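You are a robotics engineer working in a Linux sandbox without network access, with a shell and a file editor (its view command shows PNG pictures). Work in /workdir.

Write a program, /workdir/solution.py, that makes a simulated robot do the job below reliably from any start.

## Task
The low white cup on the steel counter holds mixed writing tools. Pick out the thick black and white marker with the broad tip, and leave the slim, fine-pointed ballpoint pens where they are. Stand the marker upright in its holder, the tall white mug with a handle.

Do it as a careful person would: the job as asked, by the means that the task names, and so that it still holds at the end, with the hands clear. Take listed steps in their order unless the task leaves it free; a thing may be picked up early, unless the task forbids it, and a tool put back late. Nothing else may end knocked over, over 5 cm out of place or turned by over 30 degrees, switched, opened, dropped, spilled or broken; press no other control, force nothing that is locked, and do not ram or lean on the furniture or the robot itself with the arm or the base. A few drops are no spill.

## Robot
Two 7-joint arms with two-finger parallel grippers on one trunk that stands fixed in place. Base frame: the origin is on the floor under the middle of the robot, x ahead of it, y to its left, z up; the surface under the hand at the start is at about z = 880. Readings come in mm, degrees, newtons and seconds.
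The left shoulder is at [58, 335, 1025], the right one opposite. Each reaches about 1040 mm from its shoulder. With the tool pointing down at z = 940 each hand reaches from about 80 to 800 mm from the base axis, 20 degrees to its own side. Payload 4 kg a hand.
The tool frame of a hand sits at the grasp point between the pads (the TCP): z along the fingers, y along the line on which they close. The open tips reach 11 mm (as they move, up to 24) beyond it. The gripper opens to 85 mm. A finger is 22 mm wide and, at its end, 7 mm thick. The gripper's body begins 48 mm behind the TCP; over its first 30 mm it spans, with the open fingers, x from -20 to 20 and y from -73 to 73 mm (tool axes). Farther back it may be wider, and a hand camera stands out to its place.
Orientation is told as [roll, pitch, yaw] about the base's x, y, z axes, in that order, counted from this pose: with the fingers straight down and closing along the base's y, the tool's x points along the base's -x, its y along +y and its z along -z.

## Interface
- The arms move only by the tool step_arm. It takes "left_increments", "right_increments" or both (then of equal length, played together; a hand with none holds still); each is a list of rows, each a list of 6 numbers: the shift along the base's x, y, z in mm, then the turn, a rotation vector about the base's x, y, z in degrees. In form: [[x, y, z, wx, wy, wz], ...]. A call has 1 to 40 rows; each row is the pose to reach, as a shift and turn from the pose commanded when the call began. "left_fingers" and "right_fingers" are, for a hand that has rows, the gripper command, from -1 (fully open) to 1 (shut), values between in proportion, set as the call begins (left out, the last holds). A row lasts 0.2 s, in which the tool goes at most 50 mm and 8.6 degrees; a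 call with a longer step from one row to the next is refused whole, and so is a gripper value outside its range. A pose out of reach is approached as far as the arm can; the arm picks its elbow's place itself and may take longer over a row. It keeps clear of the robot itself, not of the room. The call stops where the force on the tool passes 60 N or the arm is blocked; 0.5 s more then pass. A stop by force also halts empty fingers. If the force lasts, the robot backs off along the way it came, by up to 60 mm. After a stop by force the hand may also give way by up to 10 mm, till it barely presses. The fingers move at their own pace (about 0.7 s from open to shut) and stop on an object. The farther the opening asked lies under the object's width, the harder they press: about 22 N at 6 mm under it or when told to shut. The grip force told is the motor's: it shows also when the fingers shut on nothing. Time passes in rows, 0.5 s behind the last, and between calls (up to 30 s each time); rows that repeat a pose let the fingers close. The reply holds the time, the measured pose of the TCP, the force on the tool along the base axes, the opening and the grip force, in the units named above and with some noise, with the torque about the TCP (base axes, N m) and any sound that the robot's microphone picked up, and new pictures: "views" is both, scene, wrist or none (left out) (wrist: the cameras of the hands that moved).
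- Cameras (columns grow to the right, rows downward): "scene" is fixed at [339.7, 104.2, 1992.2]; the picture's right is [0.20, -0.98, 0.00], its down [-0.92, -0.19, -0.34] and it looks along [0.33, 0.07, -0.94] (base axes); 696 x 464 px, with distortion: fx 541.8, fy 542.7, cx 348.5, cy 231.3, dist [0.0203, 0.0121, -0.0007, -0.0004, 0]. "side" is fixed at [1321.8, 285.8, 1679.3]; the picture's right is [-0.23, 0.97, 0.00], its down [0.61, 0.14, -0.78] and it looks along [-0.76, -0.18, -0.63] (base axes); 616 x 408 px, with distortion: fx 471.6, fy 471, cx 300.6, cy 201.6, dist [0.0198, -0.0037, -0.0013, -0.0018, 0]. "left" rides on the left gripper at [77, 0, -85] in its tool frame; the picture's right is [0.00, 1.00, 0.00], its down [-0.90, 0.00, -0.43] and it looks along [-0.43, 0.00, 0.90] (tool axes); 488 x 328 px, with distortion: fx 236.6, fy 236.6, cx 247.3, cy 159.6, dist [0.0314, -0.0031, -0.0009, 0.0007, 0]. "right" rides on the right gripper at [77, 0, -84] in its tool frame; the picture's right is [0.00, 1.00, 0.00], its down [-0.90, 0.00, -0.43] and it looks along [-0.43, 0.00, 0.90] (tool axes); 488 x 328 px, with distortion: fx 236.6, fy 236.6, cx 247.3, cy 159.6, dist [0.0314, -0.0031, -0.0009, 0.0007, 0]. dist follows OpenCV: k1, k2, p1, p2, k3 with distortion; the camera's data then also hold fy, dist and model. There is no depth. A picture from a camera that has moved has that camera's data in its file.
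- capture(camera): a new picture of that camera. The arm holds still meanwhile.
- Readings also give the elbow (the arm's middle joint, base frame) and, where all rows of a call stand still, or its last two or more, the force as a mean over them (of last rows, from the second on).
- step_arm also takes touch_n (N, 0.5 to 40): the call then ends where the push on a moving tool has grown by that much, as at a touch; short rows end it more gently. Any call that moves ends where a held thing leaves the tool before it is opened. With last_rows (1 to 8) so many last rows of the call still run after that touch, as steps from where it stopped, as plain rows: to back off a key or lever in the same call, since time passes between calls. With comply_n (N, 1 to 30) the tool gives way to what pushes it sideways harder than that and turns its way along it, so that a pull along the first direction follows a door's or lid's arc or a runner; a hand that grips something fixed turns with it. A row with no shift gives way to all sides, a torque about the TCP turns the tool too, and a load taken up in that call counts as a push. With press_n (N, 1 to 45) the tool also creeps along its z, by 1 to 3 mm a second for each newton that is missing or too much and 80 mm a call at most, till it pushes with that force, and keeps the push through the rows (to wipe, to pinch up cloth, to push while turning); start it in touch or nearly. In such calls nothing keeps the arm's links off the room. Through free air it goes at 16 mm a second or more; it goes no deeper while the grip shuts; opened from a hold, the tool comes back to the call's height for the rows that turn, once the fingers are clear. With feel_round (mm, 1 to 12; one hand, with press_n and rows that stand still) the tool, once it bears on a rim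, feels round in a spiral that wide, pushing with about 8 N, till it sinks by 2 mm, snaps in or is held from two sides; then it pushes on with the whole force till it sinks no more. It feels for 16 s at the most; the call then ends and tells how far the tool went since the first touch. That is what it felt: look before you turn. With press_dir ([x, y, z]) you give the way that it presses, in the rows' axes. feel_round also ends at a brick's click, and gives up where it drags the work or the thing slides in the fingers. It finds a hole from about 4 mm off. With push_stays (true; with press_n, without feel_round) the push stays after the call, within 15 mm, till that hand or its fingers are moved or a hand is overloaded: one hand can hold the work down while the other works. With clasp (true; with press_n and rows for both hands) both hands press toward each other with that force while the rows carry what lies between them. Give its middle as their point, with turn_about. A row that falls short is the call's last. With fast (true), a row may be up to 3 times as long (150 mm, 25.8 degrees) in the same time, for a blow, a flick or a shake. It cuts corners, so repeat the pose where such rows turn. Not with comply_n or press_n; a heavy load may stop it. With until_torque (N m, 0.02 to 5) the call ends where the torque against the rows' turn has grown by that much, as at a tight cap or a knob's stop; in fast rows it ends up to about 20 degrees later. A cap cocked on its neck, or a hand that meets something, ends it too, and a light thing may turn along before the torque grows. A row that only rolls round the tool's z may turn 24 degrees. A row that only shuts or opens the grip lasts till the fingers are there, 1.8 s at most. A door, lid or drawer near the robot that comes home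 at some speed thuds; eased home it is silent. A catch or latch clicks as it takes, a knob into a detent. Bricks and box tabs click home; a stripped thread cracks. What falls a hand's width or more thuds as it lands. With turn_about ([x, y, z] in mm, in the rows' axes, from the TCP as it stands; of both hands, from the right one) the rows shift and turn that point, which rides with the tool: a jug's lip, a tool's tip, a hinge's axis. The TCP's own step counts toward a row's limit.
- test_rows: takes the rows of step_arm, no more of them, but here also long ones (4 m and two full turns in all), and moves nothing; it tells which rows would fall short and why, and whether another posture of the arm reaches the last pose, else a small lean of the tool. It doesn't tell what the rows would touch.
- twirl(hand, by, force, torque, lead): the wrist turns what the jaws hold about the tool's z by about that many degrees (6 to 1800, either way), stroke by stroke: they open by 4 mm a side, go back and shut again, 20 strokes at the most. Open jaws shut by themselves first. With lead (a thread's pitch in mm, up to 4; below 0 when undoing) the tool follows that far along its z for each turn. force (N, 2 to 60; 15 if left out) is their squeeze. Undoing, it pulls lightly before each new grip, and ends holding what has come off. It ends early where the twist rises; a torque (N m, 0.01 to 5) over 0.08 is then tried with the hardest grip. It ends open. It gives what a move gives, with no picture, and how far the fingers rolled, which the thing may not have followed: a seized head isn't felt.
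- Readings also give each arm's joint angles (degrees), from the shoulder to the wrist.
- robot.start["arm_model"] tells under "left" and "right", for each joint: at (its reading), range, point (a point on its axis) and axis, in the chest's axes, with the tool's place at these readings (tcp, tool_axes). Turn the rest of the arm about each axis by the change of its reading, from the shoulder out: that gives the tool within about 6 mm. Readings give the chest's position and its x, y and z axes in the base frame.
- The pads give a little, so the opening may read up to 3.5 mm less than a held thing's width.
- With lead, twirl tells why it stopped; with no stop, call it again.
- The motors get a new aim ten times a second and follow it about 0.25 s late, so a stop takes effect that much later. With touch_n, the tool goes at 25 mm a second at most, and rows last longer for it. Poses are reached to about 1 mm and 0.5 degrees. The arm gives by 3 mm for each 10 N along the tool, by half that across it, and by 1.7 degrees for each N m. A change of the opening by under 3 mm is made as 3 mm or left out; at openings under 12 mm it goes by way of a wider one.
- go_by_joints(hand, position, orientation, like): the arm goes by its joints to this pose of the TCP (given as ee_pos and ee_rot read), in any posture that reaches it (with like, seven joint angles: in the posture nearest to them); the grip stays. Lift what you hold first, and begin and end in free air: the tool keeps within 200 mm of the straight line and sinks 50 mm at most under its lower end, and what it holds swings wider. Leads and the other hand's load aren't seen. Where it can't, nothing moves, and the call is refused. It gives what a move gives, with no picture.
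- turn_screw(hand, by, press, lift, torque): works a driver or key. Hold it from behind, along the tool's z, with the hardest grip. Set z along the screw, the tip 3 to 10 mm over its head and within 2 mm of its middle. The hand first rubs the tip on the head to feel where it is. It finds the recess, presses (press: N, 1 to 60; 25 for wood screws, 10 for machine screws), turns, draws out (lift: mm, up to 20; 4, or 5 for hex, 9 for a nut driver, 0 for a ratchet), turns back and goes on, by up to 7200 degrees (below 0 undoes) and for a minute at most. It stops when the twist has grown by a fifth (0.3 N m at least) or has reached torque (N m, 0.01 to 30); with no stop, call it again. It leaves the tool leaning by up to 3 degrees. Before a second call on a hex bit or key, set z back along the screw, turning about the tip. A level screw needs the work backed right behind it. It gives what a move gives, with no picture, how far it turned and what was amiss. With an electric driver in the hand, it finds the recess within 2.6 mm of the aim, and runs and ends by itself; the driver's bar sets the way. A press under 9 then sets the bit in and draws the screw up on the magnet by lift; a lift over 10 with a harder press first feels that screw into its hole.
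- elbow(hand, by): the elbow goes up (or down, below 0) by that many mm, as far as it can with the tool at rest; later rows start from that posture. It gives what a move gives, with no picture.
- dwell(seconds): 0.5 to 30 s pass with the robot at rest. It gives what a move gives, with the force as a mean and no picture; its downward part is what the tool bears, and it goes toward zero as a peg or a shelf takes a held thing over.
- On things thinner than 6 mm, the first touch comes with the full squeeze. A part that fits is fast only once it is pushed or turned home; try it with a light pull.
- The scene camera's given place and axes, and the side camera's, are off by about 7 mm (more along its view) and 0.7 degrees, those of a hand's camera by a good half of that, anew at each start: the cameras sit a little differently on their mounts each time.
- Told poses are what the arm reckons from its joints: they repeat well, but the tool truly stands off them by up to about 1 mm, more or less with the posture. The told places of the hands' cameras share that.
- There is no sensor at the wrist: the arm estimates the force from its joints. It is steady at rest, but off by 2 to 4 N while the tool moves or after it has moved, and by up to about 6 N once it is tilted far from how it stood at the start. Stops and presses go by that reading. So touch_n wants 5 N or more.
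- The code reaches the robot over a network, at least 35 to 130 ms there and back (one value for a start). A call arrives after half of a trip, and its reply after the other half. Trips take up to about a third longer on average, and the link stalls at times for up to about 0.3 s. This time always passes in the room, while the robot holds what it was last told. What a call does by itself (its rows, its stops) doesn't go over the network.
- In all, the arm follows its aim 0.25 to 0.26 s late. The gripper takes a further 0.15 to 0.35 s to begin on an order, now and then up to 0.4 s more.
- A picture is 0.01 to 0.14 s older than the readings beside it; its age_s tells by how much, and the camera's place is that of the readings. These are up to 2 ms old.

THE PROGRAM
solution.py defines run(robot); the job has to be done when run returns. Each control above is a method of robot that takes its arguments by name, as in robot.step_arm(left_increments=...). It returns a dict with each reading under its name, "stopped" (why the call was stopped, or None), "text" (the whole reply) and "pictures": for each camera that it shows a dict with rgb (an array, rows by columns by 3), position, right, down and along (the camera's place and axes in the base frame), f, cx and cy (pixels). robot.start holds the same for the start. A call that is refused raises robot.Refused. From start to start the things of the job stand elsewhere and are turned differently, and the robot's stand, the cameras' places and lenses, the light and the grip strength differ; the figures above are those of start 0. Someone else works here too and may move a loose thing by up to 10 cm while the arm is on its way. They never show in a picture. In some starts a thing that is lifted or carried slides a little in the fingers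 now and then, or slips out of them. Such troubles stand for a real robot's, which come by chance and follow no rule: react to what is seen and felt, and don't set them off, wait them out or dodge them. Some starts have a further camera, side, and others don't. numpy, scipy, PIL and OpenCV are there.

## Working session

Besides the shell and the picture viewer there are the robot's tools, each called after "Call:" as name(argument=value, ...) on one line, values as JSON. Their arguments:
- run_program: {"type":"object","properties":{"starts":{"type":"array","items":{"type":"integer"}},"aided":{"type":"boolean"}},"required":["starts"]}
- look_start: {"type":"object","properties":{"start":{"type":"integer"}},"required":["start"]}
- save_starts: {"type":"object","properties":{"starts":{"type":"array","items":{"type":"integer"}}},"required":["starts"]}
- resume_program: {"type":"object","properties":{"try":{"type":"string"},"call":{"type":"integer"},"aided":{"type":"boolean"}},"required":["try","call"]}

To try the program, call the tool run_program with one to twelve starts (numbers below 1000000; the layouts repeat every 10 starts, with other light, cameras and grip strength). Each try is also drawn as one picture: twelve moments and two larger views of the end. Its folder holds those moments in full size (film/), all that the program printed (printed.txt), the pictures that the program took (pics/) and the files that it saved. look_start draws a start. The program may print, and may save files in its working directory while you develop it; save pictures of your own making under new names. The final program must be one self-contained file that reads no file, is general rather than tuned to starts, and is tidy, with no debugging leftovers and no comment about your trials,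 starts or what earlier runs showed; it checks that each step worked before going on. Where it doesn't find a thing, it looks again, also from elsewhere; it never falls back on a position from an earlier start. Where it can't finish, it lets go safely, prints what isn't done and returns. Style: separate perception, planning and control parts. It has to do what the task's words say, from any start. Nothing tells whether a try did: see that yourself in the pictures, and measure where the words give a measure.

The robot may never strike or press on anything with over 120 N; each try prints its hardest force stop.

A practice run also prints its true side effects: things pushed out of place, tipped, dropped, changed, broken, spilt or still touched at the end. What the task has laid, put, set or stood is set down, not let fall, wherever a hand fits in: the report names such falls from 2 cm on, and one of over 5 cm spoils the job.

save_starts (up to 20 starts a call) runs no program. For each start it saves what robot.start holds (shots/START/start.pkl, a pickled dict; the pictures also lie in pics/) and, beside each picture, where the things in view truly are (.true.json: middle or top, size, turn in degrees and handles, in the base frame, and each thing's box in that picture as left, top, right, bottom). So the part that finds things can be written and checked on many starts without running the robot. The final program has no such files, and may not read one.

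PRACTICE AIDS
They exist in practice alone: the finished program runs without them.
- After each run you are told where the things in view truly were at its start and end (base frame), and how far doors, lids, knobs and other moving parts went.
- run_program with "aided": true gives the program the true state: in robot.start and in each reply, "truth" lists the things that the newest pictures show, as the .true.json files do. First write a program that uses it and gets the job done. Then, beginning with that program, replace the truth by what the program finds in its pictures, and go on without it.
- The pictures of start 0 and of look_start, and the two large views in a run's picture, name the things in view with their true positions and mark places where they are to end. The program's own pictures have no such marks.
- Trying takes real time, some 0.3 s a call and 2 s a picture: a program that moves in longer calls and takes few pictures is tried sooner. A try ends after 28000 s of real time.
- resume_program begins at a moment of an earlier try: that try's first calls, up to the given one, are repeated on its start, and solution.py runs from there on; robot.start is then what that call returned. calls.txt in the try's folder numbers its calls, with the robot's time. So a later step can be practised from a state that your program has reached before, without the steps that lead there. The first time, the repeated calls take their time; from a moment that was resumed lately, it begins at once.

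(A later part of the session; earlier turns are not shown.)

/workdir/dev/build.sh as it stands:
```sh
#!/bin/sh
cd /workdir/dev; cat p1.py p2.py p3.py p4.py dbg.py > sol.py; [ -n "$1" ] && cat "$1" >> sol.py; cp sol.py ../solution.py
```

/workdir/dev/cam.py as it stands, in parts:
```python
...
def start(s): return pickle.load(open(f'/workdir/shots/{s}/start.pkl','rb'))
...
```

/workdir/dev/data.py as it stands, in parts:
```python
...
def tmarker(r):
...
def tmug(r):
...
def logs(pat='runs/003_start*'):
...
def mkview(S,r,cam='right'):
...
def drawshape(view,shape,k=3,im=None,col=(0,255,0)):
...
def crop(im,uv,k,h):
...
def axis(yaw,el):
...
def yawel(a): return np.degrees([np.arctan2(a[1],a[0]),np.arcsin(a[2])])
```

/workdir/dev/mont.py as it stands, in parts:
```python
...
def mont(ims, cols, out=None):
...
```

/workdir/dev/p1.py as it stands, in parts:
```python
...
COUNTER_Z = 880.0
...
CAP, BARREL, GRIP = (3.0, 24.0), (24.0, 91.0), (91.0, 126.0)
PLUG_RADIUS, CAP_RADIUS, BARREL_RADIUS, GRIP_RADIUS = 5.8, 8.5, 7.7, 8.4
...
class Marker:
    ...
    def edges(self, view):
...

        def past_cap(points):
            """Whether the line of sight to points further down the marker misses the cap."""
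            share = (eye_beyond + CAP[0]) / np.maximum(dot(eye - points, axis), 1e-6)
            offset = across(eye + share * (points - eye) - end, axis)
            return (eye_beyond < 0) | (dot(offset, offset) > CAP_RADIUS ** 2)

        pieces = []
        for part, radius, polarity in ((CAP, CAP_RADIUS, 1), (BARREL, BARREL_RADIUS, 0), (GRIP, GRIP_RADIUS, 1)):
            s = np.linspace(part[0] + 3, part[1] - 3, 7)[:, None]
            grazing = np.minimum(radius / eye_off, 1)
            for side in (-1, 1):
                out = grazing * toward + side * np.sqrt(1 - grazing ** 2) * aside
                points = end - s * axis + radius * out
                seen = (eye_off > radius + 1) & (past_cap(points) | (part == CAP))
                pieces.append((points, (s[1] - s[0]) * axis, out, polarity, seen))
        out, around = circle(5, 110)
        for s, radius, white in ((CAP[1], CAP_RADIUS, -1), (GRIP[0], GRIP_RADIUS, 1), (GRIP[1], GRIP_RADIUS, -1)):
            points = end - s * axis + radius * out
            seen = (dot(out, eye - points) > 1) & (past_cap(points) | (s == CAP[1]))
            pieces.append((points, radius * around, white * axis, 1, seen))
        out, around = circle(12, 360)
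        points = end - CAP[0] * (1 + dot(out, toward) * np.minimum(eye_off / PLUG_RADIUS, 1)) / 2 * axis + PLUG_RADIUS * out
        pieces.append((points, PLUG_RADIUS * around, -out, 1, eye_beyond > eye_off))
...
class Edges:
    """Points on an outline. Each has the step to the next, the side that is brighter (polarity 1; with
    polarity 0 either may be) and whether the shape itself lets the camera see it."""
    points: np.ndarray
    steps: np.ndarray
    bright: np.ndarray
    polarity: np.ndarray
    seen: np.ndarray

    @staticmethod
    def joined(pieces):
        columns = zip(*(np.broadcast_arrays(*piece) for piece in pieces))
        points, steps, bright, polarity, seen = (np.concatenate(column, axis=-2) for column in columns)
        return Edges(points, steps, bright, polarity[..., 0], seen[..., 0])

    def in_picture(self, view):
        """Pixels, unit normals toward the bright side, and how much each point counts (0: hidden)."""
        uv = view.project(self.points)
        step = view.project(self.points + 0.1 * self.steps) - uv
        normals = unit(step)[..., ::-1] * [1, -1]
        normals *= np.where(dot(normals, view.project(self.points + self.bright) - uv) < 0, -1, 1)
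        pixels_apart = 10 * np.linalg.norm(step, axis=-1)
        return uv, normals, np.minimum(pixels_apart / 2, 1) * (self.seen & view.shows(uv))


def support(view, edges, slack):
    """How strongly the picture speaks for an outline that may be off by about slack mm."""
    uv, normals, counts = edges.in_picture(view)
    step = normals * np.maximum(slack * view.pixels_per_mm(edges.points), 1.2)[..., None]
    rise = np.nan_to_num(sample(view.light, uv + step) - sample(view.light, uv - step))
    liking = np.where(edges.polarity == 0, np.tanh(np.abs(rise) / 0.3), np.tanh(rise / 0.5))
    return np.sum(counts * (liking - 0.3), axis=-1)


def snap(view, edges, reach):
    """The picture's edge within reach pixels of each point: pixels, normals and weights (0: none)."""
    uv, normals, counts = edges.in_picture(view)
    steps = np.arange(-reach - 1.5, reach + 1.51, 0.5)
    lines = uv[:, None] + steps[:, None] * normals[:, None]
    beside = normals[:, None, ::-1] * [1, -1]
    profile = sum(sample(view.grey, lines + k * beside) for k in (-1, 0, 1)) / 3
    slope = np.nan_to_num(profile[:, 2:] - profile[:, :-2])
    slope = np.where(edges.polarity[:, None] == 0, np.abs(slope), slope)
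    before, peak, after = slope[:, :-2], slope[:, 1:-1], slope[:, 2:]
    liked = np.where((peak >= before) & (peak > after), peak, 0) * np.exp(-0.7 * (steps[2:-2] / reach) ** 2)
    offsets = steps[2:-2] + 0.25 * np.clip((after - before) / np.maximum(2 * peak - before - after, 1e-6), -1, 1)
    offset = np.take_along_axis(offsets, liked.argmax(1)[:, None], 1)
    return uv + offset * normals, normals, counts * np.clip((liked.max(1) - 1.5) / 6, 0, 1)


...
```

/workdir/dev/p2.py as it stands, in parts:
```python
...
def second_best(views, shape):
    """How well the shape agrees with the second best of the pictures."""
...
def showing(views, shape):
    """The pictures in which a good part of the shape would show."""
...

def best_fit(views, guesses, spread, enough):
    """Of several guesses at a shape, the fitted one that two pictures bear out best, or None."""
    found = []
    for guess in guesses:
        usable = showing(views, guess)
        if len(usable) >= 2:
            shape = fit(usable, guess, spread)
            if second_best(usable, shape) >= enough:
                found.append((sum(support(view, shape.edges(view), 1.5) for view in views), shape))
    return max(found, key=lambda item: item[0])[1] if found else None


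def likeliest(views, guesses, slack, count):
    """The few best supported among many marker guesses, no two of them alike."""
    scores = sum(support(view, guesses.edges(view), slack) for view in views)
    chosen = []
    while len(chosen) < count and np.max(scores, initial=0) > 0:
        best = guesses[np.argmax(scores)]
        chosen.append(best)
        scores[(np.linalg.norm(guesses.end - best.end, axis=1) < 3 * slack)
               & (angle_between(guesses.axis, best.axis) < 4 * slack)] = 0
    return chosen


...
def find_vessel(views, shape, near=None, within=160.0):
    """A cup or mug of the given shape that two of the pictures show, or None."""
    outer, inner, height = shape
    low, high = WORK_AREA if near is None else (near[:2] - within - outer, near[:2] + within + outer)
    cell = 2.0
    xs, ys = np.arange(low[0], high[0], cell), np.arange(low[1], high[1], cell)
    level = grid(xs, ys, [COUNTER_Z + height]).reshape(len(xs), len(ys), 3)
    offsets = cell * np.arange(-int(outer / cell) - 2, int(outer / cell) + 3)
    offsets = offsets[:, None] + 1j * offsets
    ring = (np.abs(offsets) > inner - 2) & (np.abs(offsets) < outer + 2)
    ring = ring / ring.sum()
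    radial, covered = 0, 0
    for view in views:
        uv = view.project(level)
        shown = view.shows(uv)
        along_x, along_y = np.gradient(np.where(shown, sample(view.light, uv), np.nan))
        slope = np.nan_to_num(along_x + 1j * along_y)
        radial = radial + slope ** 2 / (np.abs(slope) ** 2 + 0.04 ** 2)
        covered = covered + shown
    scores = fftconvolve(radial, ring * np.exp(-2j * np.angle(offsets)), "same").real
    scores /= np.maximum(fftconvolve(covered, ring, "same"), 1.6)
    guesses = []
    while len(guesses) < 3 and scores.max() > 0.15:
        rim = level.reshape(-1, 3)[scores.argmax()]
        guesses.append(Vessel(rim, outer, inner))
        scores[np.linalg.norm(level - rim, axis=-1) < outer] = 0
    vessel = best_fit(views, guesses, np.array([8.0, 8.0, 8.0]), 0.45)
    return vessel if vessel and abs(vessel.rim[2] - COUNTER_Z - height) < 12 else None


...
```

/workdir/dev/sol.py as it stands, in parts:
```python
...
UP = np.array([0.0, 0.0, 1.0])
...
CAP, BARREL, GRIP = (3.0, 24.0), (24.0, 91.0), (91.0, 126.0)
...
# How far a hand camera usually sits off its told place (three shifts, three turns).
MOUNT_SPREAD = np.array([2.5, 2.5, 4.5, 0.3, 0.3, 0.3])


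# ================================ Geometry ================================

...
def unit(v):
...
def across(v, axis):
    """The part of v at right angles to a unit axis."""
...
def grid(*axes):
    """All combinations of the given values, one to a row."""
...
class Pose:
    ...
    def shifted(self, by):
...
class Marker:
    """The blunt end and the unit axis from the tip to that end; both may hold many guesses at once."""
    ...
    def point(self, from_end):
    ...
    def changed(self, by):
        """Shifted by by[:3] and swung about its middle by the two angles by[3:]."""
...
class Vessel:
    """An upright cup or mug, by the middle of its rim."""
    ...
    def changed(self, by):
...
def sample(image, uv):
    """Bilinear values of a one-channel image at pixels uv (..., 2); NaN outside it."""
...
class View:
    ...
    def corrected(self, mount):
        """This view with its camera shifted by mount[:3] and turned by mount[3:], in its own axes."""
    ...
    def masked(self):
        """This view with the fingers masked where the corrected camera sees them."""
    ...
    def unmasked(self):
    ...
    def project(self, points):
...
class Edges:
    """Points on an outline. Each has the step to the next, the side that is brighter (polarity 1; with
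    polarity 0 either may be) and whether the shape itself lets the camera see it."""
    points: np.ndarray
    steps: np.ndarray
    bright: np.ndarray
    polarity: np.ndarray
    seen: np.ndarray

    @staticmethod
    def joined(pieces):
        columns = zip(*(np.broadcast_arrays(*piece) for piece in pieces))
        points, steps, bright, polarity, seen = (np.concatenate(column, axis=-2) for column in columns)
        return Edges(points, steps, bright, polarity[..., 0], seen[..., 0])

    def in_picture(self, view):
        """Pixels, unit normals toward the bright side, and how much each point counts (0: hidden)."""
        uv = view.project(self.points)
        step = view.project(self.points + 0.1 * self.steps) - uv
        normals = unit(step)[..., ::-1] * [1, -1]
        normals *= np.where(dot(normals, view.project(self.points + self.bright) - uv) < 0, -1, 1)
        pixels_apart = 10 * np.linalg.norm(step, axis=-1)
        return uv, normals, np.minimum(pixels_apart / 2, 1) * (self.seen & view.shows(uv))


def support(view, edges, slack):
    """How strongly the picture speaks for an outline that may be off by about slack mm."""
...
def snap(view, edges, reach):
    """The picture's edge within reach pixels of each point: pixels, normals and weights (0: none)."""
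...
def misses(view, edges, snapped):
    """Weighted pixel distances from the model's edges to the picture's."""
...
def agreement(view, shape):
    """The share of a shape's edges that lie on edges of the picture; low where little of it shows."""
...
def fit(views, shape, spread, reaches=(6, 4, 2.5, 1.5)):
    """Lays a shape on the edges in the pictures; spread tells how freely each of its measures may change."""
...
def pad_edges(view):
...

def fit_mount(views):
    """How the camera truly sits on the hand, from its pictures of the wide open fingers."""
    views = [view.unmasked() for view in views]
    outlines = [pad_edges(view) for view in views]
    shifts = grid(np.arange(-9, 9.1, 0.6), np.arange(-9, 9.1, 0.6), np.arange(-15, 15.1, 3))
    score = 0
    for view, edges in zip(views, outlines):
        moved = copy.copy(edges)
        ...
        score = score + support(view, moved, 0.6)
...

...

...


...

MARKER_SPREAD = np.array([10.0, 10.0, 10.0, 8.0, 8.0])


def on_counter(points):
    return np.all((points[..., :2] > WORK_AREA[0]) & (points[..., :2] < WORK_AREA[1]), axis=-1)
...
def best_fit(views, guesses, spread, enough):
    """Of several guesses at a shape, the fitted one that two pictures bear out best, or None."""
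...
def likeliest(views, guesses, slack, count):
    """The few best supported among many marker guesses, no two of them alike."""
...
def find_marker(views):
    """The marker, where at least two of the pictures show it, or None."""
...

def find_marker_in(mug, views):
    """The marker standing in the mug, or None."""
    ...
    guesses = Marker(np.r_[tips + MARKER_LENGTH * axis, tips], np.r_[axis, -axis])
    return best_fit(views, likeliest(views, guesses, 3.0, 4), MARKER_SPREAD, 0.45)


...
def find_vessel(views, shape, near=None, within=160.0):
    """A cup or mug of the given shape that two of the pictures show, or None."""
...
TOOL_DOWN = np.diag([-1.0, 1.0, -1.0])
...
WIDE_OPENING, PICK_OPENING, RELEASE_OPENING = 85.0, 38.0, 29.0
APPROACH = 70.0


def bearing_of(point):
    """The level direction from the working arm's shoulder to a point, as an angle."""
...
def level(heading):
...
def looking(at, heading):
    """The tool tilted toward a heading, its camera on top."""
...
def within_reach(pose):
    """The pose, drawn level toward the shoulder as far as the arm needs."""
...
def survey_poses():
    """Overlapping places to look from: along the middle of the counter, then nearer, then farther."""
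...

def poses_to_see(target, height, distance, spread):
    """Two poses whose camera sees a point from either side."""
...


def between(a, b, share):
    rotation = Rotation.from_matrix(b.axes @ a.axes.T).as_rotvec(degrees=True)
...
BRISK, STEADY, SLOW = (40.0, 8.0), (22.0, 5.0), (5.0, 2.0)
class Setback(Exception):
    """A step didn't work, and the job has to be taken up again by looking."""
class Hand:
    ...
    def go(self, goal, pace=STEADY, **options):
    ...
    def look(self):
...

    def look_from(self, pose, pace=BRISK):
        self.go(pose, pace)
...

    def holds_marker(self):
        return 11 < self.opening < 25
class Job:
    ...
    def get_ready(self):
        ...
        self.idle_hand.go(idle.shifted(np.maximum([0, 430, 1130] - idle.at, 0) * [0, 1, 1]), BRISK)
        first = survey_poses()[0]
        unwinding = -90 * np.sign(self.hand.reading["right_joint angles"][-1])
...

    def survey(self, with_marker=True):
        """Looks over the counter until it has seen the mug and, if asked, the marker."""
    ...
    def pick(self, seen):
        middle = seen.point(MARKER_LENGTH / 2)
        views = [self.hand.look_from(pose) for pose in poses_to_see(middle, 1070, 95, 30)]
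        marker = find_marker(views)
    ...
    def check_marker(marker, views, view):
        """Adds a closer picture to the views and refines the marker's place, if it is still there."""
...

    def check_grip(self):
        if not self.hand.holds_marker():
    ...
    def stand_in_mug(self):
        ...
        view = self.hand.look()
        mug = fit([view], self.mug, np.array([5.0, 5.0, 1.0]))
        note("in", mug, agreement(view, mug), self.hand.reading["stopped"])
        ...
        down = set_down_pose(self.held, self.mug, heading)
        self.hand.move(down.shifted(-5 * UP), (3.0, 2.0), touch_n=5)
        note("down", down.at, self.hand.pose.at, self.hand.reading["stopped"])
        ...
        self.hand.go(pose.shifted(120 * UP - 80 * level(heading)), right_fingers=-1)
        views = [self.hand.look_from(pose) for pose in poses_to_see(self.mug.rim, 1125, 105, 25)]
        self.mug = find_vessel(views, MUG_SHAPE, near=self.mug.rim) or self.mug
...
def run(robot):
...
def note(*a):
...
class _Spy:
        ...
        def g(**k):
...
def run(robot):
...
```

```bash
cd /workdir/dev; python rep.py 006; cat ../runs/006_start107/notes.txt | cut -c1-130 | head -12; python - <<'E'
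from data import *
L=pickle.load(open('/workdir/runs/006_start100/log.pkl','rb'))
for i,r in enumerate(L[:22]):
    if 'args' in r and 'right_increments' in r['args'] and i>8: print(i,np.array(r['args']['right_increments'][-1]),r['right_ee_pos'],r['right_ee_rot'],r['right_joint angles'],r['stopped'])
print(L[15]['text'][:500])
E
```

```text
006_start100 56 86s end [151, 443, 52] tilt 42 [] NO TOUCH Trying again: the right hand didn't get to its place: out of reach. | Trying again: the right hand didn't get to its place: out of reach. | Trying again: the right hand didn't get to its place: out of reach. | Trying again: the right hand didn't get to its place: out of reach. | Trying again: the right hand didn't get to its place: out of reach. | Not done: the marker isn't standing in the mug, be
006_start101 10 18s end [97, 389, 52] tilt 42 [] NO TOUCH ok
006_start102 45 95s drift [] end [17, 3, 67] tilt 73 w 18.5 18.5 F 26.2 ['37.5'] touch ok
006_start103 43 93s drift [] end [16, -3, 67] tilt 74 w 18.9 18.9 F 31.4 ['45.0'] touch ok
006_start104 45 96s drift [] end [17, 3, 67] tilt 73 w 18.0 18.0 F 34.2 ['37.5'] touch ok
006_start105 45 97s drift [] end [17, -4, 67] tilt 73 w 18.4 18.4 F 43.3 ['45.0'] touch ok
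006_start106 49 106s drift [] end [17, 3, 67] tilt 73 w 18.9 18.9 F 33.5 ['45.0'] NO TOUCH ok
006_start107 93 205s drift [] end [17, -1, 67] tilt 72 w 18.5 18.5 F 41.4 ['37.5', '37.5', '37.5', '37.5'] NO TOUCH Trying again: the marker has moved. | Trying again: the marker has moved. | Trying again: the marker has moved. | Done: the marker stands in the mug.
006_start108 45 98s drift [] end [17, 1, 67] tilt 74 w 18.4 18.4 F 36.3 ['45.0'] touch ok
006_start109 45 94s drift [] end [15, -1, 67] tilt 77 w 18.8 18.8 F 27.5 ['52.5'] NO TOUCH ok
[15] grasp Grasp(slant=40, roll=np.float64(37.5), side=1, depth=0, from_end=24.0) Marker([797.5 132.9 946.1], yaw -104.6 el 29.2) 
[18] refined Marker([799.6 133.1 937.9], yaw -104.2 el 27.6) [0.68 0.44 0.84]
[31] grasp Grasp(slant=40, roll=np.float64(37.5), side=1, depth=0, from_end=24.0) Marker([797.6 133.1 945.5], yaw -104.6 el 29.1) 
[34] refined Marker([799.5 133.4 937.8], yaw -104.1 el 27.6) [0.7  0.44 0.84]
[47] grasp Grasp(slant=40, roll=np.float64(37.5), side=1, depth=0, from_end=24.0) Marker([797.4 132.7 946.5], yaw -104.5 el 29.3) 
[50] refined Marker([798.4 133.1 940.5], yaw -104.3 el 30.0) [0.54 0.63 0.38]
[63] grasp Grasp(slant=40, roll=np.float64(37.5), side=1, depth=0, from_end=24.0) Marker([797.6 132.9 945.7], yaw -104.6 el 29.1) 
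[66] refined Marker([799.2 133.3 938. ], yaw -104.0 el 27.6) [0.56 0.54 0.85]
[70] refined Marker([799.  132.8 938.5], yaw -104.3 el 27.6) [0.47 0.6  0.85 0.83]
[74] shut view
[77] lifted view
[81] mug Vessel([ 746.7 -360.1  994.5])
9 [0. 0. 0. 0. 0. 0.] [570.8, -190.0, 1179.7] [0.0, 40.1, -179.9] [137.1, -6.9, 108.1, 92.9, 30.4, 51.2, -38.7] None
10 [ 136.42  275.42 -109.7     0.      0.1    -0.69] [642.7, -43.0, 1121.8] [0.4, 39.9, 179.9] [175.6, -46.7, 93.1, 76.8, 85.4, 85.5, -73.3] None
11 [ 64.52 128.42 -51.8    0.31  -0.1   -0.24] [642.9, -43.6, 1121.4] [0.5, 39.9, 180.0] [175.6, -46.7, 93.3, 76.8, 85.3, 85.4, -73.2] None
12 [ 64.32 129.02 -51.4    0.38  -0.1   -0.27] [643.7, -42.1, 1120.7] [-0.2, 39.8, 179.6] [175.4, -48.3, 90.7, 76.9, 87.3, 87.0, -73.7] None
13 [ 63.52 127.52 -50.7   -0.16  -0.2   -0.32] [644.4, -40.9, 1119.6] [-0.2, 39.8, 179.6] [175.6, -46.7, 93.7, 76.8, 85.0, 84.5, -73.5] None
14 [0.  0.  0.4 0.  0.  0. ] [644.5, -41.2, 1119.5] [-0.2, 39.8, 179.6] [175.6, -46.7, 93.7, 76.8, 85.0, 84.6, -73.5] None
15 [0. 0. 0. 0. 0. 0.] [644.5, -41.2, 1119.5] [-0.2, 39.8, 179.6] [175.6, -46.7, 93.7, 76.8, 85.0, 84.6, -73.5] None
16 [ -74.5  -258.8    60.5    -0.15   -0.2     0.27] [570.2, -300.5, 1180.1] [-0.1, 40.3, -179.8] [123.7, -44.7, 59.4, 97.0, 73.6, 84.4, -57.8] None
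17 [0. 0. 0. 0. 0. 0.] [570.3, -300.1, 1180.3] [-0.1, 40.3, -179.8] [123.7, -44.7, 59.4, 97.0, 73.6, 84.4, -57.8] None
18 [ -0.3  110.1   -0.3   -0.08   0.3   -0.26] [569.2, -189.7, 1180.1] [0.2, 40.0, 180.0] [141.3, -37.3, 70.9, 92.8, 72.5, 83.7, -67.5] None
19 [0. 0. 0. 0. 0. 0.] [569.3, -190.0, 1180.0] [0.1, 40.0, 180.0] [141.2, -37.3, 70.8, 92.8, 72.5, 83.7, -67.5] None
20 [ 137.77  275.39 -110.      0.08   -0.     -0.53] [644.3, -42.6, 1120.6] [-0.2, 39.7, 179.5] [175.5, -45.9, 94.7, 76.7, 84.0, 83.9, -73.2] None
21 [ 62.77 127.99 -50.6   -0.16  -0.3   -0.22] [645.5, -42.3, 1121.2] [-0.2, 40.0, 179.4] [175.5, -45.9, 94.8, 76.7, 84.2, 83.7, -73.3] None
clock: 25.4
left_ee_pos: [462.0, 583.5, 1145.8]
left_ee_rot: [0.0, 0.0, -0.1]
left_wrist_force: [-0.4, 0.4, -0.1]
left_mean force: [-0.52, 0.35, -0.13]
left_wrist_torque: [-0.21, 0.05, 0.13]
left_grip_width: 85.1
left_grip_force: 0.1
left_joint angles: [-17.1, 23.6, 27.2, 60.0, -10.7, 98.7, -139.2]
left_elbow: [222.0, 385.8, 1408.9]
right_ee_pos: [644.5, -41.2, 1119.5]
right_ee_rot: [-0.2, 39.8, 179.6]
right_wrist_force: [0.3, 1.6, -2.0]
right_mean force: [0.32, 1.64, -1.93]
right_wrist_torque: 
```

```bash
cd /workdir/dev; grep -h "down" ../runs/006_start*/notes.txt | cut -c1-90; python - <<'E'
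from data import *
for s in (100,102,103,107,109):
    L=pickle.load(open(f'/workdir/runs/006_start{s}/log.pkl','rb'))
    print(s,[np.round(r['right_joint angles'][:3]).astype(int).tolist() for r in L[:16] if r.get('args',{}).get('views') or 'args' not in r])
    for r in L:
        if r.get('tag') in('in','down','shut','mug'): print('  ',r['tag'],r['right_wrist_force'],r['right_wrist_torque'],np.round(r['right_joint angles']).astype(int),r['right_elbow'])
m=L[0]['arm_model']['right']; print(m['axis'][:2],m['point'][:2])
E
```

```text
[37] down [ 702.18 -211.31 1002.52] [ 701.8 -210.9 1001.7] stopped in row 22 (right hand):
[35] down [ 742.31 -258.21 1001.55] [ 743.2 -258.6 1001.2] stopped in row 22 (right hand):
[37] down [ 672.24 -247.48 1000.96] [ 672.3 -247.2 1001.1] stopped in row 23 (right hand):
[37] down [ 714.31 -267.81 1004.  ] [ 714.8 -268.2 1001.4] stopped in row 22 (right hand):
[40] down [ 729.96  -97.55 1004.41] [ 730.5  -97.5 1002.8] None
[85] down [ 742.64 -360.15 1011.16] [ 742.6 -360.  1006.1] None
[37] down [ 659.22 -242.43 1002.92] [ 658.3 -241.4 1001.1] stopped in row 21 (right hand):
[37] down [ 778.56 -328.84 1012.04] [ 778.2 -329.  1007.5] None
100 [[118, -27, 70], [143, -22, 114], [121, 3, 122], [120, 4, 122], [137, -7, 108]]
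102 [[-32, 19, -71], [-15, 22, -43], [-26, 1, -32], [-26, 1, -32], [-10, 6, -39], [8, 16, -42], [36, 53, -33], [3, 63, -80]]
   shut [0.7, 0.0, -1.2] [-0.07, -0.07, 0.19] [  17   61  -40   42   42   49 -125] [412.0, -227.1, 1232.1]
   mug [-1.8, -0.8, -1.2] [-0.05, -0.3, 0.29] [-44  24 -77  89  43  49 -30] [173.8, -455.0, 1410.0]
   in [-1.5, 0.6, -0.3] [-0.11, -0.23, 0.06] [-26  36 -61  88  59  42 -43] [272.9, -443.9, 1368.8]
   down [-0.5, -0.1, -0.9] [0.0, -0.2, 0.28] [-23  37 -54  94  65  34 -51] [285.1, -434.1, 1365.0]
103 [[41, -2, 13], [30, 12, 24], [30, -1, 25], [30, -1, 25], [39, 4, 16], [45, 53, 18], [8, 56, -29]]
   shut [0.6, -1.3, -0.2] [-0.13, 0.34, 0.21] [ 26  57   8  44 -18  39 -88] [380.0, -179.1, 1252.0]
   mug [1.1, -1.7, 0.0] [-0.04, 0.3, 0.27] [ 3 13  0 85 -3 41  5] [157.0, -329.9, 1433.7]
   in [0.3, -1.3, 0.4] [0.0, 0.28, 0.13] [ 6 27  0 83 -1 29  2] [252.1, -314.9, 1398.9]
   down [0.3, -1.8, 1.6] [-0.01, 0.23, 0.2] [ 6 30  0 88 -2 22  2] [272.0, -314.9, 1387.7]
107 [[-41, 18, -81], [-20, 22, -49], [-32, 1, -38], [-32, 1, -38], [-18, 7, -48], [6, 17, -46], [36, 54, -36], [3, 64, -82]]
   shut [0.4, -2.2, 2.7] [0.27, 0.26, 0.09] [  14   64  -53   43   56   52 -130] [425.1, -243.8, 1216.1]
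   mug [-1.8, -0.4, 1.5] [0.06, 0.04, -0.16] [-53  36 -87  83  60  60 -38] [198.9, -531.1, 1367.9]
   in [-1.7, -1.5, 2.5] [0.08, 0.01, 0.03] [-39  46 -72  82  71  52 -45] [285.0, -523.9, 1323.2]
   down [-1.3, -1.0, 1.3] [-0.09, 0.12, 0.1] [-39  48 -70  87  77  48 -52] [294.9, -532.1, 1310.1]
109 [[-22, 14, -53], [-9, 21, -32], [-16, 1, -22], [-16, 1, -22], [-3, 5, -29], [13, 14, -34], [38, 57, -26], [7, 63, -64]]
   shut [-1.2, 0.6, 0.2] [-0.02, -0.03, -0.09] [  21   60  -21   43   25   33 -108] [402.1, -204.0, 1235.0]
   mug [-0.7, -0.4, -0.7] [0.03, -0.11, -0.01] [-31  24 -45  78  28  46 -18] [198.1, -421.9, 1411.9]
   in [-0.1, -1.9, 0.8] [0.16, 0.01, 0.15] [-20  36 -36  74  38  38 -25] [291.1, -418.9, 1364.9]
   down [-0.7, -0.1, 0.1] [-0.02, -0.08, -0.09] [-19  38 -34  80  43  31 -31] [300.9, -420.8, 1358.0]
[[0.0, 0.0, 1.0], [0.3662, 0.9305, 0.0]] [[60.0, -330.0, -128.4], [58.0, -335.0, 0.0]]
```

```bash
cd /workdir/dev; python - <<'E'
s=open('p1.py').read()
old=s[s.index("def fit_mount(views):"):]
new='''def guess_mount(view):
    """The camera's shift that best lays the outline of the wide open pads on its picture."""
    shifts = grid(np.arange(-9, 9.1, 0.6), np.arange(-9, 9.1, 0.6), np.arange(-15, 15.1, 3))
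    edges = pad_edges(view)
    edges.points = edges.points - (shifts @ view.told.axes.T)[:, None]
    return np.r_[shifts[np.argmax(support(view.corrected(np.zeros(6)).unmasked(), edges, 0.6))], np.zeros(3)]


def fit_mount(views, mount, marker=None):
    """How the camera truly sits on the hand, from the wide open pads and, if given, the marker. Refines both."""
    wide = [view.unmasked() for view in views if view.opening > 80]

    def outlines(mount, marker):
        pairs = [(view.corrected(mount), pad_edges(view)) for view in wide]
        return pairs + [(view, marker.edges(view)) for view in (v.corrected(mount) for v in views) if marker]

    for reach in (3, 2, 2):
        snapped = [snap(view, edges, reach) for view, edges in outlines(mount, marker)]

        def residuals(x):
            pairs = outlines(x[:6], marker and marker.changed(x[6:]))
            parts = [misses(view, edges, s) for (view, edges), s in zip(pairs, snapped)]
            pads = np.concatenate(parts[:len(wide)]) / len(wide)
            return np.concatenate([pads, *parts[len(wide):], 0.5 * x / np.r_[MOUNT_SPREAD, MARKER_SPREAD]])

        x = least_squares(residuals, np.r_[mount, np.zeros(5)], loss="soft_l1", f_scale=0.5, max_nfev=12).x
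        mount, marker = x[:6], marker and marker.changed(x[6:])
    return mount, marker
'''
s=s.replace(old,new)
s=s.replace('''MOUNT_SPREAD = np.array([2.5, 2.5, 4.5, 0.3, 0.3, 0.3])
''','''MOUNT_SPREAD = np.array([2.5, 2.5, 4.5, 0.3, 0.3, 0.3])
# How far a guess at the marker usually is off (three shifts, two turns).
MARKER_SPREAD = np.array([10.0, 10.0, 10.0, 8.0, 8.0])
''')
open('p1.py','w').write(s)
s=open('p2.py').read()
s=s.replace('''MARKER_SPREAD = np.array([10.0, 10.0, 10.0, 8.0, 8.0])


''','')
s=s.replace('''    return best_fit(views, likeliest(views, guesses, 3.0, 4), MARKER_SPREAD, 0.45)
''','''    marker = best_fit(views, likeliest(views, guesses, 3.0, 4), MARKER_SPREAD, 0.45)
    return marker if marker and sum(upper_contrast(view, marker) > 0.7 for view in views) >= 2 else None
''')
s=s.replace('''def find_marker_in(mug, views):''','''def upper_contrast(view, marker):
    """How much brighter the barrel looks than the black part above it (log ratio)."""
    border, into_barrel = (BARREL[0], 1) if marker.axis[2] > 0 else (BARREL[1], -1)
    toward = unit(across(view.camera.at - marker.end, marker.axis))
    steps = into_barrel * np.arange(5, 17, 2)[:, None]
    white, black = (sample(view.light, view.project(marker.point(border + s) + 7 * toward)) for s in (steps, -steps))
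    return np.median(white) - np.median(black)


def find_marker_in(mug, views):''')
open('p2.py','w').write(s)
s=open('p3.py').read()
old=s[s.index("def poses_to_see"):s.index("def between")]
new='''def poses_to_see(target, height):
    """Two poses side by side whose camera has a point in clear view."""
    heading = bearing_of(target) / 2
    middle = within_reach(looking(np.r_[target[:2], height] - 95 * level(heading), heading))
    return [within_reach(middle.shifted(aside * level(heading + 90))) for aside in (55, -55)]


'''
s=s.replace(old,new)
s=s.replace("APPROACH = 70.0\n","APPROACH = 70.0\n# Joint angles with the elbow up and every joint far from its limits.\nEASY_POSTURE = [-15.0, 25.0, -30.0, 85.0, 20.0, 40.0, -15.0]\n")
open('p3.py','w').write(s)
s=open('p4.py').read()
old=s[s.index("    def look_from("):s.index("    def holds_marker")]
new='''    def go_by_joints(self, goal):
        """Through free air into an easy posture."""
        orientation = Rotation.from_matrix(goal.axes @ TOOL_DOWN).as_euler("xyz", degrees=True)
        self.reading = self.robot.go_by_joints(hand=self.side, position=goal.at.tolist(),
                                               orientation=orientation.tolist(), like=EASY_POSTURE)

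    def look_from(self, pose, pace=BRISK):
        self.go(pose, pace)
        return self.look()

'''
s=s.replace(old,new)
old=s[s.index("        first = survey_poses()[0]"):s.index("    def survey(")]
new='''        self.hand.go_by_joints(survey_poses()[0])
        view = self.hand.look()
        self.hand.mount, _ = fit_mount([view], guess_mount(view))

'''
s=s.replace(old,new)
s=s.replace("poses_to_see(middle, 1070, 95, 30)","poses_to_see(middle, 1070)").replace("poses_to_see(self.mug.rim, 1125, 105, 25)","poses_to_see(self.mug.rim, 1125)")
old=s[s.index("    @staticmethod\n    def check_marker"):s.index("    def check_grip")]
new='''    def check_marker(self, marker, views, view):
        """Adds a closer picture to the views and refines the marker's place, if it is still there."""
        views.append(view)
        mount, marker = fit_mount(views, self.hand.mount, fit(views, marker, MARKER_SPREAD))
        note("refined", marker, mount, [agreement(v.corrected(mount), marker) for v in views])
        if min(agreement(v.corrected(mount), marker) for v in views) < 0.45:
            raise Setback("the marker has moved")
        self.hand.mount = mount
        views[:] = [v.corrected(mount) for v in views]
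        return marker

'''
s=s.replace(old,new)
s=s.replace("np.array([5.0, 5.0, 1.0])","np.array([5.0, 5.0, 0.0]), reaches=(4, 2.5, 1.5)").replace("down.shifted(-5 * UP)","down.shifted(-7 * UP)")
open('p4.py','w').write(s)
E
./build.sh; cat > t.py <<'E'
import sys; sys.path.insert(0,'/workdir/dev')
import sol as S, time, cam
from data import *; from mont import *
print([np.round(cam.start(s)['right_joint angles'][:3]).astype(int).tolist() for s in range(20)])
out=[]
for d,L in logs('runs/006_start*').items():
    I=[i for i,r in enumerate(L) if 'args' in r and r['args'].get('views')]
    v=mkview(S,L[I[1]]); m,_=S.fit_mount([v],S.guess_mount(v)); g=lambda I,m:[mkview(S,L[i]).corrected(m).masked() for i in I]
    mug=S.Vessel(tmug(L[I[-1] if '100' not in d else I[2]])+[0,0,106.5],42,37.7); o=[d[-3:]]
    V=g(I[2:4],m); k=S.best_fit(V,S.likeliest(V,S.Marker(np.array([mug.rim+[30,0,30]]),np.array([S.unit([.28,0,1])])),3,1),S.MARKER_SPREAD,0); o+=['empty',S.find_marker_in(mug,V)]
    sh=[i for i,r in enumerate(L) if r.get('tag')=='shut']
    if sh:
        J=[i for i in I if i<sh[0]][-4:]; c=np.array(tmarker(L[0])['centre']); V=g(J,m); k=S.find_marker(V[:2])
        t=time.time(); m3,k=S.fit_mount(V[:3],m,S.fit(V[:3],k,S.MARKER_SPREAD)); t=time.time()-t; V=g(J,m3); k2=S.find_marker(V[:2]); m4,k4=S.fit_mount(V,m3,S.fit(V,k,S.MARKER_SPREAD))
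        out.append(np.r_[k.point(70)-c,yawel(k.axis),k4.point(70)-c,yawel(k4.axis)])
        o+=[m4[3:],k2.point(70)[2].round(1),np.array([S.agreement(v.corrected(m4),k4) for v in V]),round(t,1)]
        V=g(I[-2:],m4); k=S.find_marker_in(mug,V); o+=[k.point(70)-tmarker(L[-1])['centre'],np.array([S.upper_contrast(v,k) for v in V])]
    print(*o)
print(np.mean(out,0),np.std(out,0),sep='\n')
E
python t.py
```

```text
[[-52, 23, -95], [-19, 12, -49], [31, 2, 1], [29, 0, 0], [-10, 16, -46], [-38, 22, -82], [5, 17, -30], [-32, 17, -69], [-31, 20, -71], [-22, 15, -56], [-43, 10, -67], [-25, 13, -57], [48, -2, 20], [-18, 17, -54], [31, 3, 0], [28, -1, 0], [0, 17, -37], [81, -7, 48], [14, 2, -18], [-32, 12, -62]]
100 empty None
101 empty None
102 empty None [-0.55  0.47  0.01] 938.7 [0.93 0.93 0.83 0.76] 0.8 [-0.77  2.09  2.36] [1.41 1.41]
103 empty None [-0.02  0.27 -0.23] 937.0 [0.93 0.93 0.85 0.88] 0.7 [-0.24  1.47  3.35] [1.47 1.43]
104 empty None [-0.69  0.1  -0.5 ] 936.7 [0.88 0.88 0.86 0.71] 0.8 [-1.48  1.47  3.22] [1.41 1.31]
105 empty None [-0.51  0.15 -0.05] 938.9 [0.96 0.95 0.85 0.77] 0.8 [1.68 1.33 2.69] [1.48 1.38]
106 empty None [-0.3   0.1  -0.04] 939.4 [0.95 0.93 0.89 0.79] 0.7 [-0.02 -0.28  2.61] [1.47 1.42]Traceback (most recent call last):
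  File "/workdir/dev/t.py", line 17, in <module>
    V=g(I[-2:],m4); k=S.find_marker_in(mug,V); o+=[k.point(70)-tmarker(L[-1])['centre'],np.array([S.upper_contrast(v,k) for v in V])]
                                                   ^^^^^^^
AttributeError: 'NoneType' object has no attribute 'point'
```

```bash
cd /workdir/dev; cat > t2.py <<'E'
import sys; sys.path.insert(0,'/workdir/dev')
import sol as S, time, cam
from data import *; from mont import *
L=pickle.load(open('/workdir/runs/006_start107/log.pkl','rb'))
I=[i for i,r in enumerate(L) if 'args' in r and r['args'].get('views')]
v=mkview(S,L[I[1]]); m,_=S.fit_mount([v],S.guess_mount(v)); g=lambda I,m:[mkview(S,L[i]).corrected(m).masked() for i in I]
sh=[i for i,r in enumerate(L) if r.get('tag')=='shut']; J=[i for i in I if i<sh[0]][-4:]; V=g(J,m); k=S.find_marker(V[:2]); print(m,k.point(70))
for n in (3,4):
    m,k=S.fit_mount(V[:n],m,S.fit(V[:n],k,S.MARKER_SPREAD)); V=g(J,m); print(m,k.point(70),np.array([S.agreement(v,k) for v in V]))
V=g(I[-2:],m); mug=S.find_vessel(V,S.MUG_SHAPE); print(mug)
mug=S.Vessel(tmug(L[0]) if tmug(L[0]) is not None else 0,42,37.7); mug.rim=mug.rim+[0,0,106.5]
old=S.best_fit; G=[]
def bf(views,guesses,sp,en):
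    for q in guesses:
        f=S.fit(views,q,sp); G.append(f); print(q.point(70),yawel(q.axis),f.point(70),yawel(f.axis),np.array([[S.agreement(v,f),S.support(v,f.edges(v),1.5),S.upper_contrast(v,f)] for v in views]).ravel())
    return old(views,guesses,sp,en)
S.best_fit=bf; print(S.find_marker_in(mug,V))
mont([crop(drawshape(v,G[0],4),v.project(mug.rim),4,250) for v in V],2,'m_a.png')
E
python t2.py
```

```text
[-2.56 -0.98  6.48 -0.07  0.12  0.3 ] [797.59 132.85 945.18]
[-3.33 -1.96  6.78 -0.77  0.41  0.15] [797.75 132.58 939.38] [0.91 0.91 0.84 0.55]
[-3.25 -1.67  6.43 -0.66  0.39  0.15] [798.05 132.79 938.98] [0.93 0.88 0.85 0.64]
Vessel(rim=array([ 744.69, -360.54,  993.29]), outer=42.0, inner=37.7)
[ 767.55 -375.76  953.56] [50.95 74.82] [ 771.86 -374.62  952.31] [52.07 77.06] [ 0.55 14.33  1.11  0.56 15.38  0.38]
[ 760.03 -362.35  951.7 ] [-5.59 69.82] [ 757.57 -360.86  955.17] [-7.37 66.84] [ 0.7  14.52  1.38  0.61 10.27  1.35]
[ 771.92 -352.87  954.55] [-65.3   78.32] [ 770.16 -350.51  954.97] [-58.8   74.45] [0.41 4.71 1.33 0.42 3.34 1.47]
[ 758.57 -362.92  950.99] [-29.8   68.19] [ 762.31 -362.    947.28] [-14.34  65.75] [ 0.53 13.4   1.37  0.26 -0.09  1.08]
None
```

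View /workdir/dev/m_a.png

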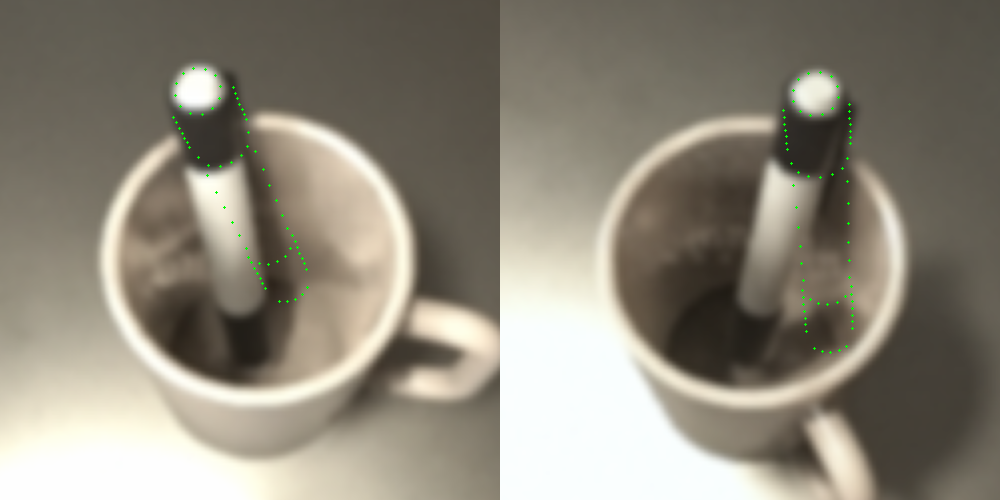

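```bash
cd /workdir/dev; python - <<'E'
s=open('p1.py').read()
s=s.replace("for part, radius, polarity in ((CAP, CAP_RADIUS, 1), (BARREL, BARREL_RADIUS, 0), (GRIP, GRIP_RADIUS, 1)):","for part, radius, dark in ((CAP, CAP_RADIUS, True), (BARREL, BARREL_RADIUS, False), (GRIP, GRIP_RADIUS, True)):")
s=s.replace("pieces.append((points, (s[1] - s[0]) * axis, out, polarity, seen))","pieces.append((points, (s[1] - s[0]) * axis, out if dark else -out, 1 if dark else 0.3, seen))")
s=s.replace('''    """Points on an outline. Each has the step to the next, the side that is brighter (polarity 1; with
    polarity 0 either may be) and whether the shape itself lets the camera see it."""''','''    """Points on an outline. Each has the step to the next, the side that is brighter, how surely it is
    (polarity: from 0, either side may be, to 1) and whether the shape itself lets the camera see it."""''')
s=s.replace("    liking = np.where(edges.polarity == 0, np.tanh(np.abs(rise) / 0.3), np.tanh(rise / 0.5))\n    return np.sum(counts * (liking - 0.3), axis=-1)","    liking = np.tanh(rise / 0.4)\n    return np.sum(counts * (np.maximum(liking, (2 * edges.polarity - 1) * liking) - 0.3), axis=-1)")
s=s.replace("    slope = np.where(edges.polarity[:, None] == 0, np.abs(slope), slope)","    slope = np.maximum(slope, (2 * edges.polarity[:, None] - 1) * slope)")
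s=s.replace("for reach in (3, 2, 2):","for reach in (4, 3, 2, 2):")
open('p1.py','w').write(s)
s=open('p2.py').read()
old=s[s.index("def best_fit("):s.index("def likeliest")]
new='''def best_fit(views, guesses, spread, enough, plausible=lambda shape: True):
    """Of several guesses at a shape, the fitted one that two pictures bear out best, or None."""
    found = []
    for guess in guesses:
        usable = showing(views, guess)
        if len(usable) >= 2:
            shape = fit(usable, guess, spread)
            if second_best(usable, shape) >= enough and plausible(shape):
                found.append((sum(support(view, shape.edges(view), 1.5) for view in views), shape))
    return max(found, key=lambda item: item[0])[1] if found else None


'''
s=s.replace(old,new)
s=s.replace('''    marker = best_fit(views, likeliest(views, guesses, 3.0, 4), MARKER_SPREAD, 0.45)
    return marker if marker and sum(upper_contrast(view, marker) > 0.7 for view in views) >= 2 else None
''','''    return best_fit(views, likeliest(views, guesses, 3.0, 5), MARKER_SPREAD, 0.45,
                    lambda marker: sum(upper_contrast(view, marker) > 0.7 for view in views) >= 2)
''')
s=s.replace('''    vessel = best_fit(views, guesses, np.array([8.0, 8.0, 8.0]), 0.45)
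    return vessel if vessel and abs(vessel.rim[2] - COUNTER_Z - height) < 12 else None
''','''    return best_fit(views, guesses, np.full(3, 8.0), 0.45, lambda vessel: abs(vessel.rim[2] - COUNTER_Z - height) < 12)
''')
open('p2.py','w').write(s)
E
./build.sh; python t.py | tail -n +2
```

```text
100 empty None
101 empty None
102 empty None [-0.54  0.48  0.03] 938.6 [0.93 0.93 0.85 0.73] 0.9 [-0.68  2.07  2.22] [1.41 1.41]
103 empty None [-0.04  0.23 -0.23] 937.2 [0.93 0.89 0.87 0.79] 0.8 [-0.21  1.55  3.02] [1.47 1.43]
104 empty None [-0.68  0.14 -0.48] 936.6 [0.93 0.89 0.86 0.71] 1.0 [-1.42  1.36  3.03] [1.41 1.31]
105 empty None [-0.5   0.14 -0.06] 938.8 [0.96 0.95 0.87 0.82] 0.9 [1.67 1.37 2.7 ] [1.48 1.38]
106 empty None [-0.3   0.11 -0.04] 939.3 [0.95 0.93 0.89 0.79] 1.0 [ 0.09 -0.27  2.43] [1.47 1.42]
107 empty None [-0.65  0.41  0.15] 939.8 [0.93 0.88 0.85 0.67] 1.0 [-5.45  0.12  2.25] [1.38 1.35]
108 empty None [-0.32  0.26  0.08] 939.0 [0.93 0.93 0.91 0.92] 0.9 [1.36 1.76 2.13] [1.44 1.32]
109 empty None [-0.09  0.05  0.13] 939.2 [0.93 0.88 0.85 0.79] 0.8 [0.8  0.1  2.01] [1.46 1.4 ]
[   1.51   -0.6     0.26 -103.84   27.77    1.65   -0.41    0.09 -103.77   27.75]
[0.8  0.83 1.08 0.17 0.15 0.81 0.82 1.04 0.19 0.17]
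```

Call:
run_program(starts=[100], aided=true)

```text
start 100: the program ran to its end; ended at 87 s after 43 calls; force stops 0; side effects: none; picture: runs/007_start100/film.png
truly, at the start (base frame, mm): board marker middle [797.0, 84.0, 938.0], turned -103.0 degrees; tissue box middle [395.0, 655.0, 924.0], turned -87.0 degrees; tissue box middle [385.0, 518.0, 924.0], turned -86.0 degrees; order book cover middle [555.0, 515.0, 889.0], turned to -0.0 degrees (shut 0.0, open 170.0); order book middle [555.0, 515.0, 884.0], turned -85.0 degrees; dish cloth middle [489.0, -350.0, 898.0], its own corners [[386.0, -305.0, 881.0], [458.0, -349.0, 881.0], [529.0, -341.0, 881.0], [501.0, -260.0, 881.0]], 27% lying open; ballpoint pen middle [515.0, 403.0, 885.0], turned 2.0 degrees; payment notice middle [320.0, 795.0, 929.0], turned -88.0 degrees; rice cooker lid catch middle [634.0, 898.0, 1110.0], slid to -0.0 (shut 0.0, open 2.0); mug middle [647.0, -341.0, 936.0], turned 88.0 degrees; dish cloth middle [403.0, -528.0, 897.0], its own corners [[413.0, -427.0, 891.0], [433.0, -544.0, 881.0], [363.0, -639.0, 881.0], [343.0, -427.0, 881.0]], 34% lying open; steel basin middle [700.0, 720.0, 910.0], turned -90.0 degrees; calculator seven key middle [596.0, -93.0, 899.0], slid to -0.0 (shut 0.0, open 2.0); rice cooker lever middle [637.0, 890.0, 990.0], slid to -0.0 (shut 0.0, open 18.0); calculator four key middle [619.0, -98.0, 899.0], slid to -0.0 (shut 0.0, open 2.0); calculator eight key middle [601.0, -69.0, 899.0], slid to -0.0 (shut 0.0, open 2.0)
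truly, at the end (base frame, mm): board marker middle [662.0, -363.0, 953.0], turned -12.0 degrees; mug top [646.0, -359.0, 886.0], turned 88.0 degrees; mug middle [647.0, -341.0, 936.0], turned 88.0 degrees; dish cloth middle [489.0, -350.0, 898.0], its own corners [[386.0, -305.0, 881.0], [458.0, -349.0, 881.0], [529.0, -341.0, 881.0], [501.0, -260.0, 881.0]], 27% lying open; tissue box middle [395.0, 655.0, 924.0], turned -87.0 degrees; tissue box middle [385.0, 518.0, 924.0], turned -86.0 degrees; order book cover middle [555.0, 515.0, 889.0], turned to -0.0 degrees (shut 0.0, open 170.0); order book middle [555.0, 515.0, 884.0], turned -85.0 degrees; dish cloth middle [403.0, -528.0, 897.0], its own corners [[413.0, -427.0, 891.0], [433.0, -544.0, 881.0], [363.0, -639.0, 881.0], [343.0, -427.0, 881.0]], 34% lying open; ballpoint pen middle [515.0, 403.0, 885.0], turned 2.0 degrees; payment notice middle [320.0, 795.0, 929.0], turned -88.0 degrees; rice cooker lid catch middle [634.0, 898.0, 1110.0], slid to -0.0 (shut 0.0, open 2.0); steel basin middle [700.0, 720.0, 910.0], turned -90.0 degrees; rice cooker lever middle [637.0, 890.0, 990.0], slid to -0.0 (shut 0.0, open 18.0); calculator four key middle [619.0, -98.0, 899.0], slid to -0.0 (shut 0.0, open 2.0); calculator seven key middle [596.0, -93.0, 899.0], slid to -0.0 (shut 0.0, open 2.0)
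truly, parts that move: order book cover turns from 0 (shut) to 170 (open) degrees: -0 at the start, -0 to -0 on the way, -0 at the end; rice cooker lid catch slides from 0 (shut) to 2 (open) mm: -0 at the start, -0 to -0 on the way, -0 at the end; calculator seven key slides from 0 (shut) to 2 (open) mm: -0 at the start, -0 to -0 on the way, -0 at the end; rice cooker lever slides from 0 (shut) to 18 (open) mm: -0 at the start, -0 to -0 on the way, -0 at the end; calculator four key slides from 0 (shut) to 2 (open) mm: -0 at the start, -0 to -0 on the way, -0 at the end; calculator eight key slides from 0 (shut) to 2 (open) mm: -0 at the start, -0 to -0 on the way, -0 at the end; calculator one key slides from 0 (shut) to 2 (open) mm: -0 at the start, -0 to -0 on the way, -0 at the end; calculator clear key slides from 0 (shut) to 2 (open) mm: -0 at the start, -0 to -0 on the way, -0 at the end
Done: the marker stands in the mug.
```

```bash
cd /workdir/dev; python rep.py 007; cut -c1-170 ../runs/007_start100/notes.txt; python - <<'E'
from data import *
L=pickle.load(open(f'/workdir/runs/007_start100/log.pkl','rb'))
for r in L[:4]: print(r.get('call'),r['clock'],r['right_ee_pos'],r['right_ee_rot'],r['right_joint angles'],r['stopped'])
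E
```

```text
007_start100 41 87s drift [] end [16, -4, 67] tilt 73 w 18.5 18.5 F 39.4 ['37.5'] touch ok
[11] grasp Grasp(slant=40, roll=np.float64(37.5), side=1, depth=0, from_end=24.0) Marker([800.   83.1 939.9], yaw -104.6 el 28.4) Vessel([801.2 109.6 939.4])
[14] refined Marker([799.4  83.5 938. ], yaw -104.0 el 27.6) [-3.37 -3.44 -3.1  -0.39 -0.23  0.17] [0.91 0.96 0.9 ]
[18] refined Marker([799.4  83.5 938. ], yaw -104.0 el 27.6) [-3.36 -3.48 -3.1  -0.4  -0.23  0.17] [0.91 0.96 0.9  0.96]
[22] shut view
[25] lifted view
[29] mug Vessel([ 646.5 -358.9  992.6])
[32] in Vessel([ 646.3 -359.1  992.6]) 0.81 None
[33] down [ 644.27 -359.   1002.12] [ 644.2 -358.7 1001.9] stopped in row 21 (right hand): the force on the tool changed by as much as was asked; the commanded pose now 
[40] end Marker([ 663.6 -361.9  954.1], yaw -13.7 el 73.3) 0.75
None 0.0 [372.2, -270.6, 1151.7] [0.0, 0.0, 0.0] [117.7, -27.2, 70.5, 88.2, 26.0, 100.4, 135.6] None
step_arm 1.6 [372.3, -270.6, 1151.7] [0.0, 0.0, 0.0] [117.7, -27.2, 70.5, 88.2, 26.0, 100.4, 135.6] None
go_by_joints 9.5 [570.4, -300.7, 1180.1] [-0.1, 39.8, 180.0] [-17.0, 0.7, -22.2, 94.4, 4.8, 45.3, -7.3] None
step_arm 10.3 [570.3, -300.5, 1180.1] [-0.1, 39.9, -180.0] [-16.9, 0.7, -22.2, 94.4, 4.8, 45.3, -7.3] None
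```

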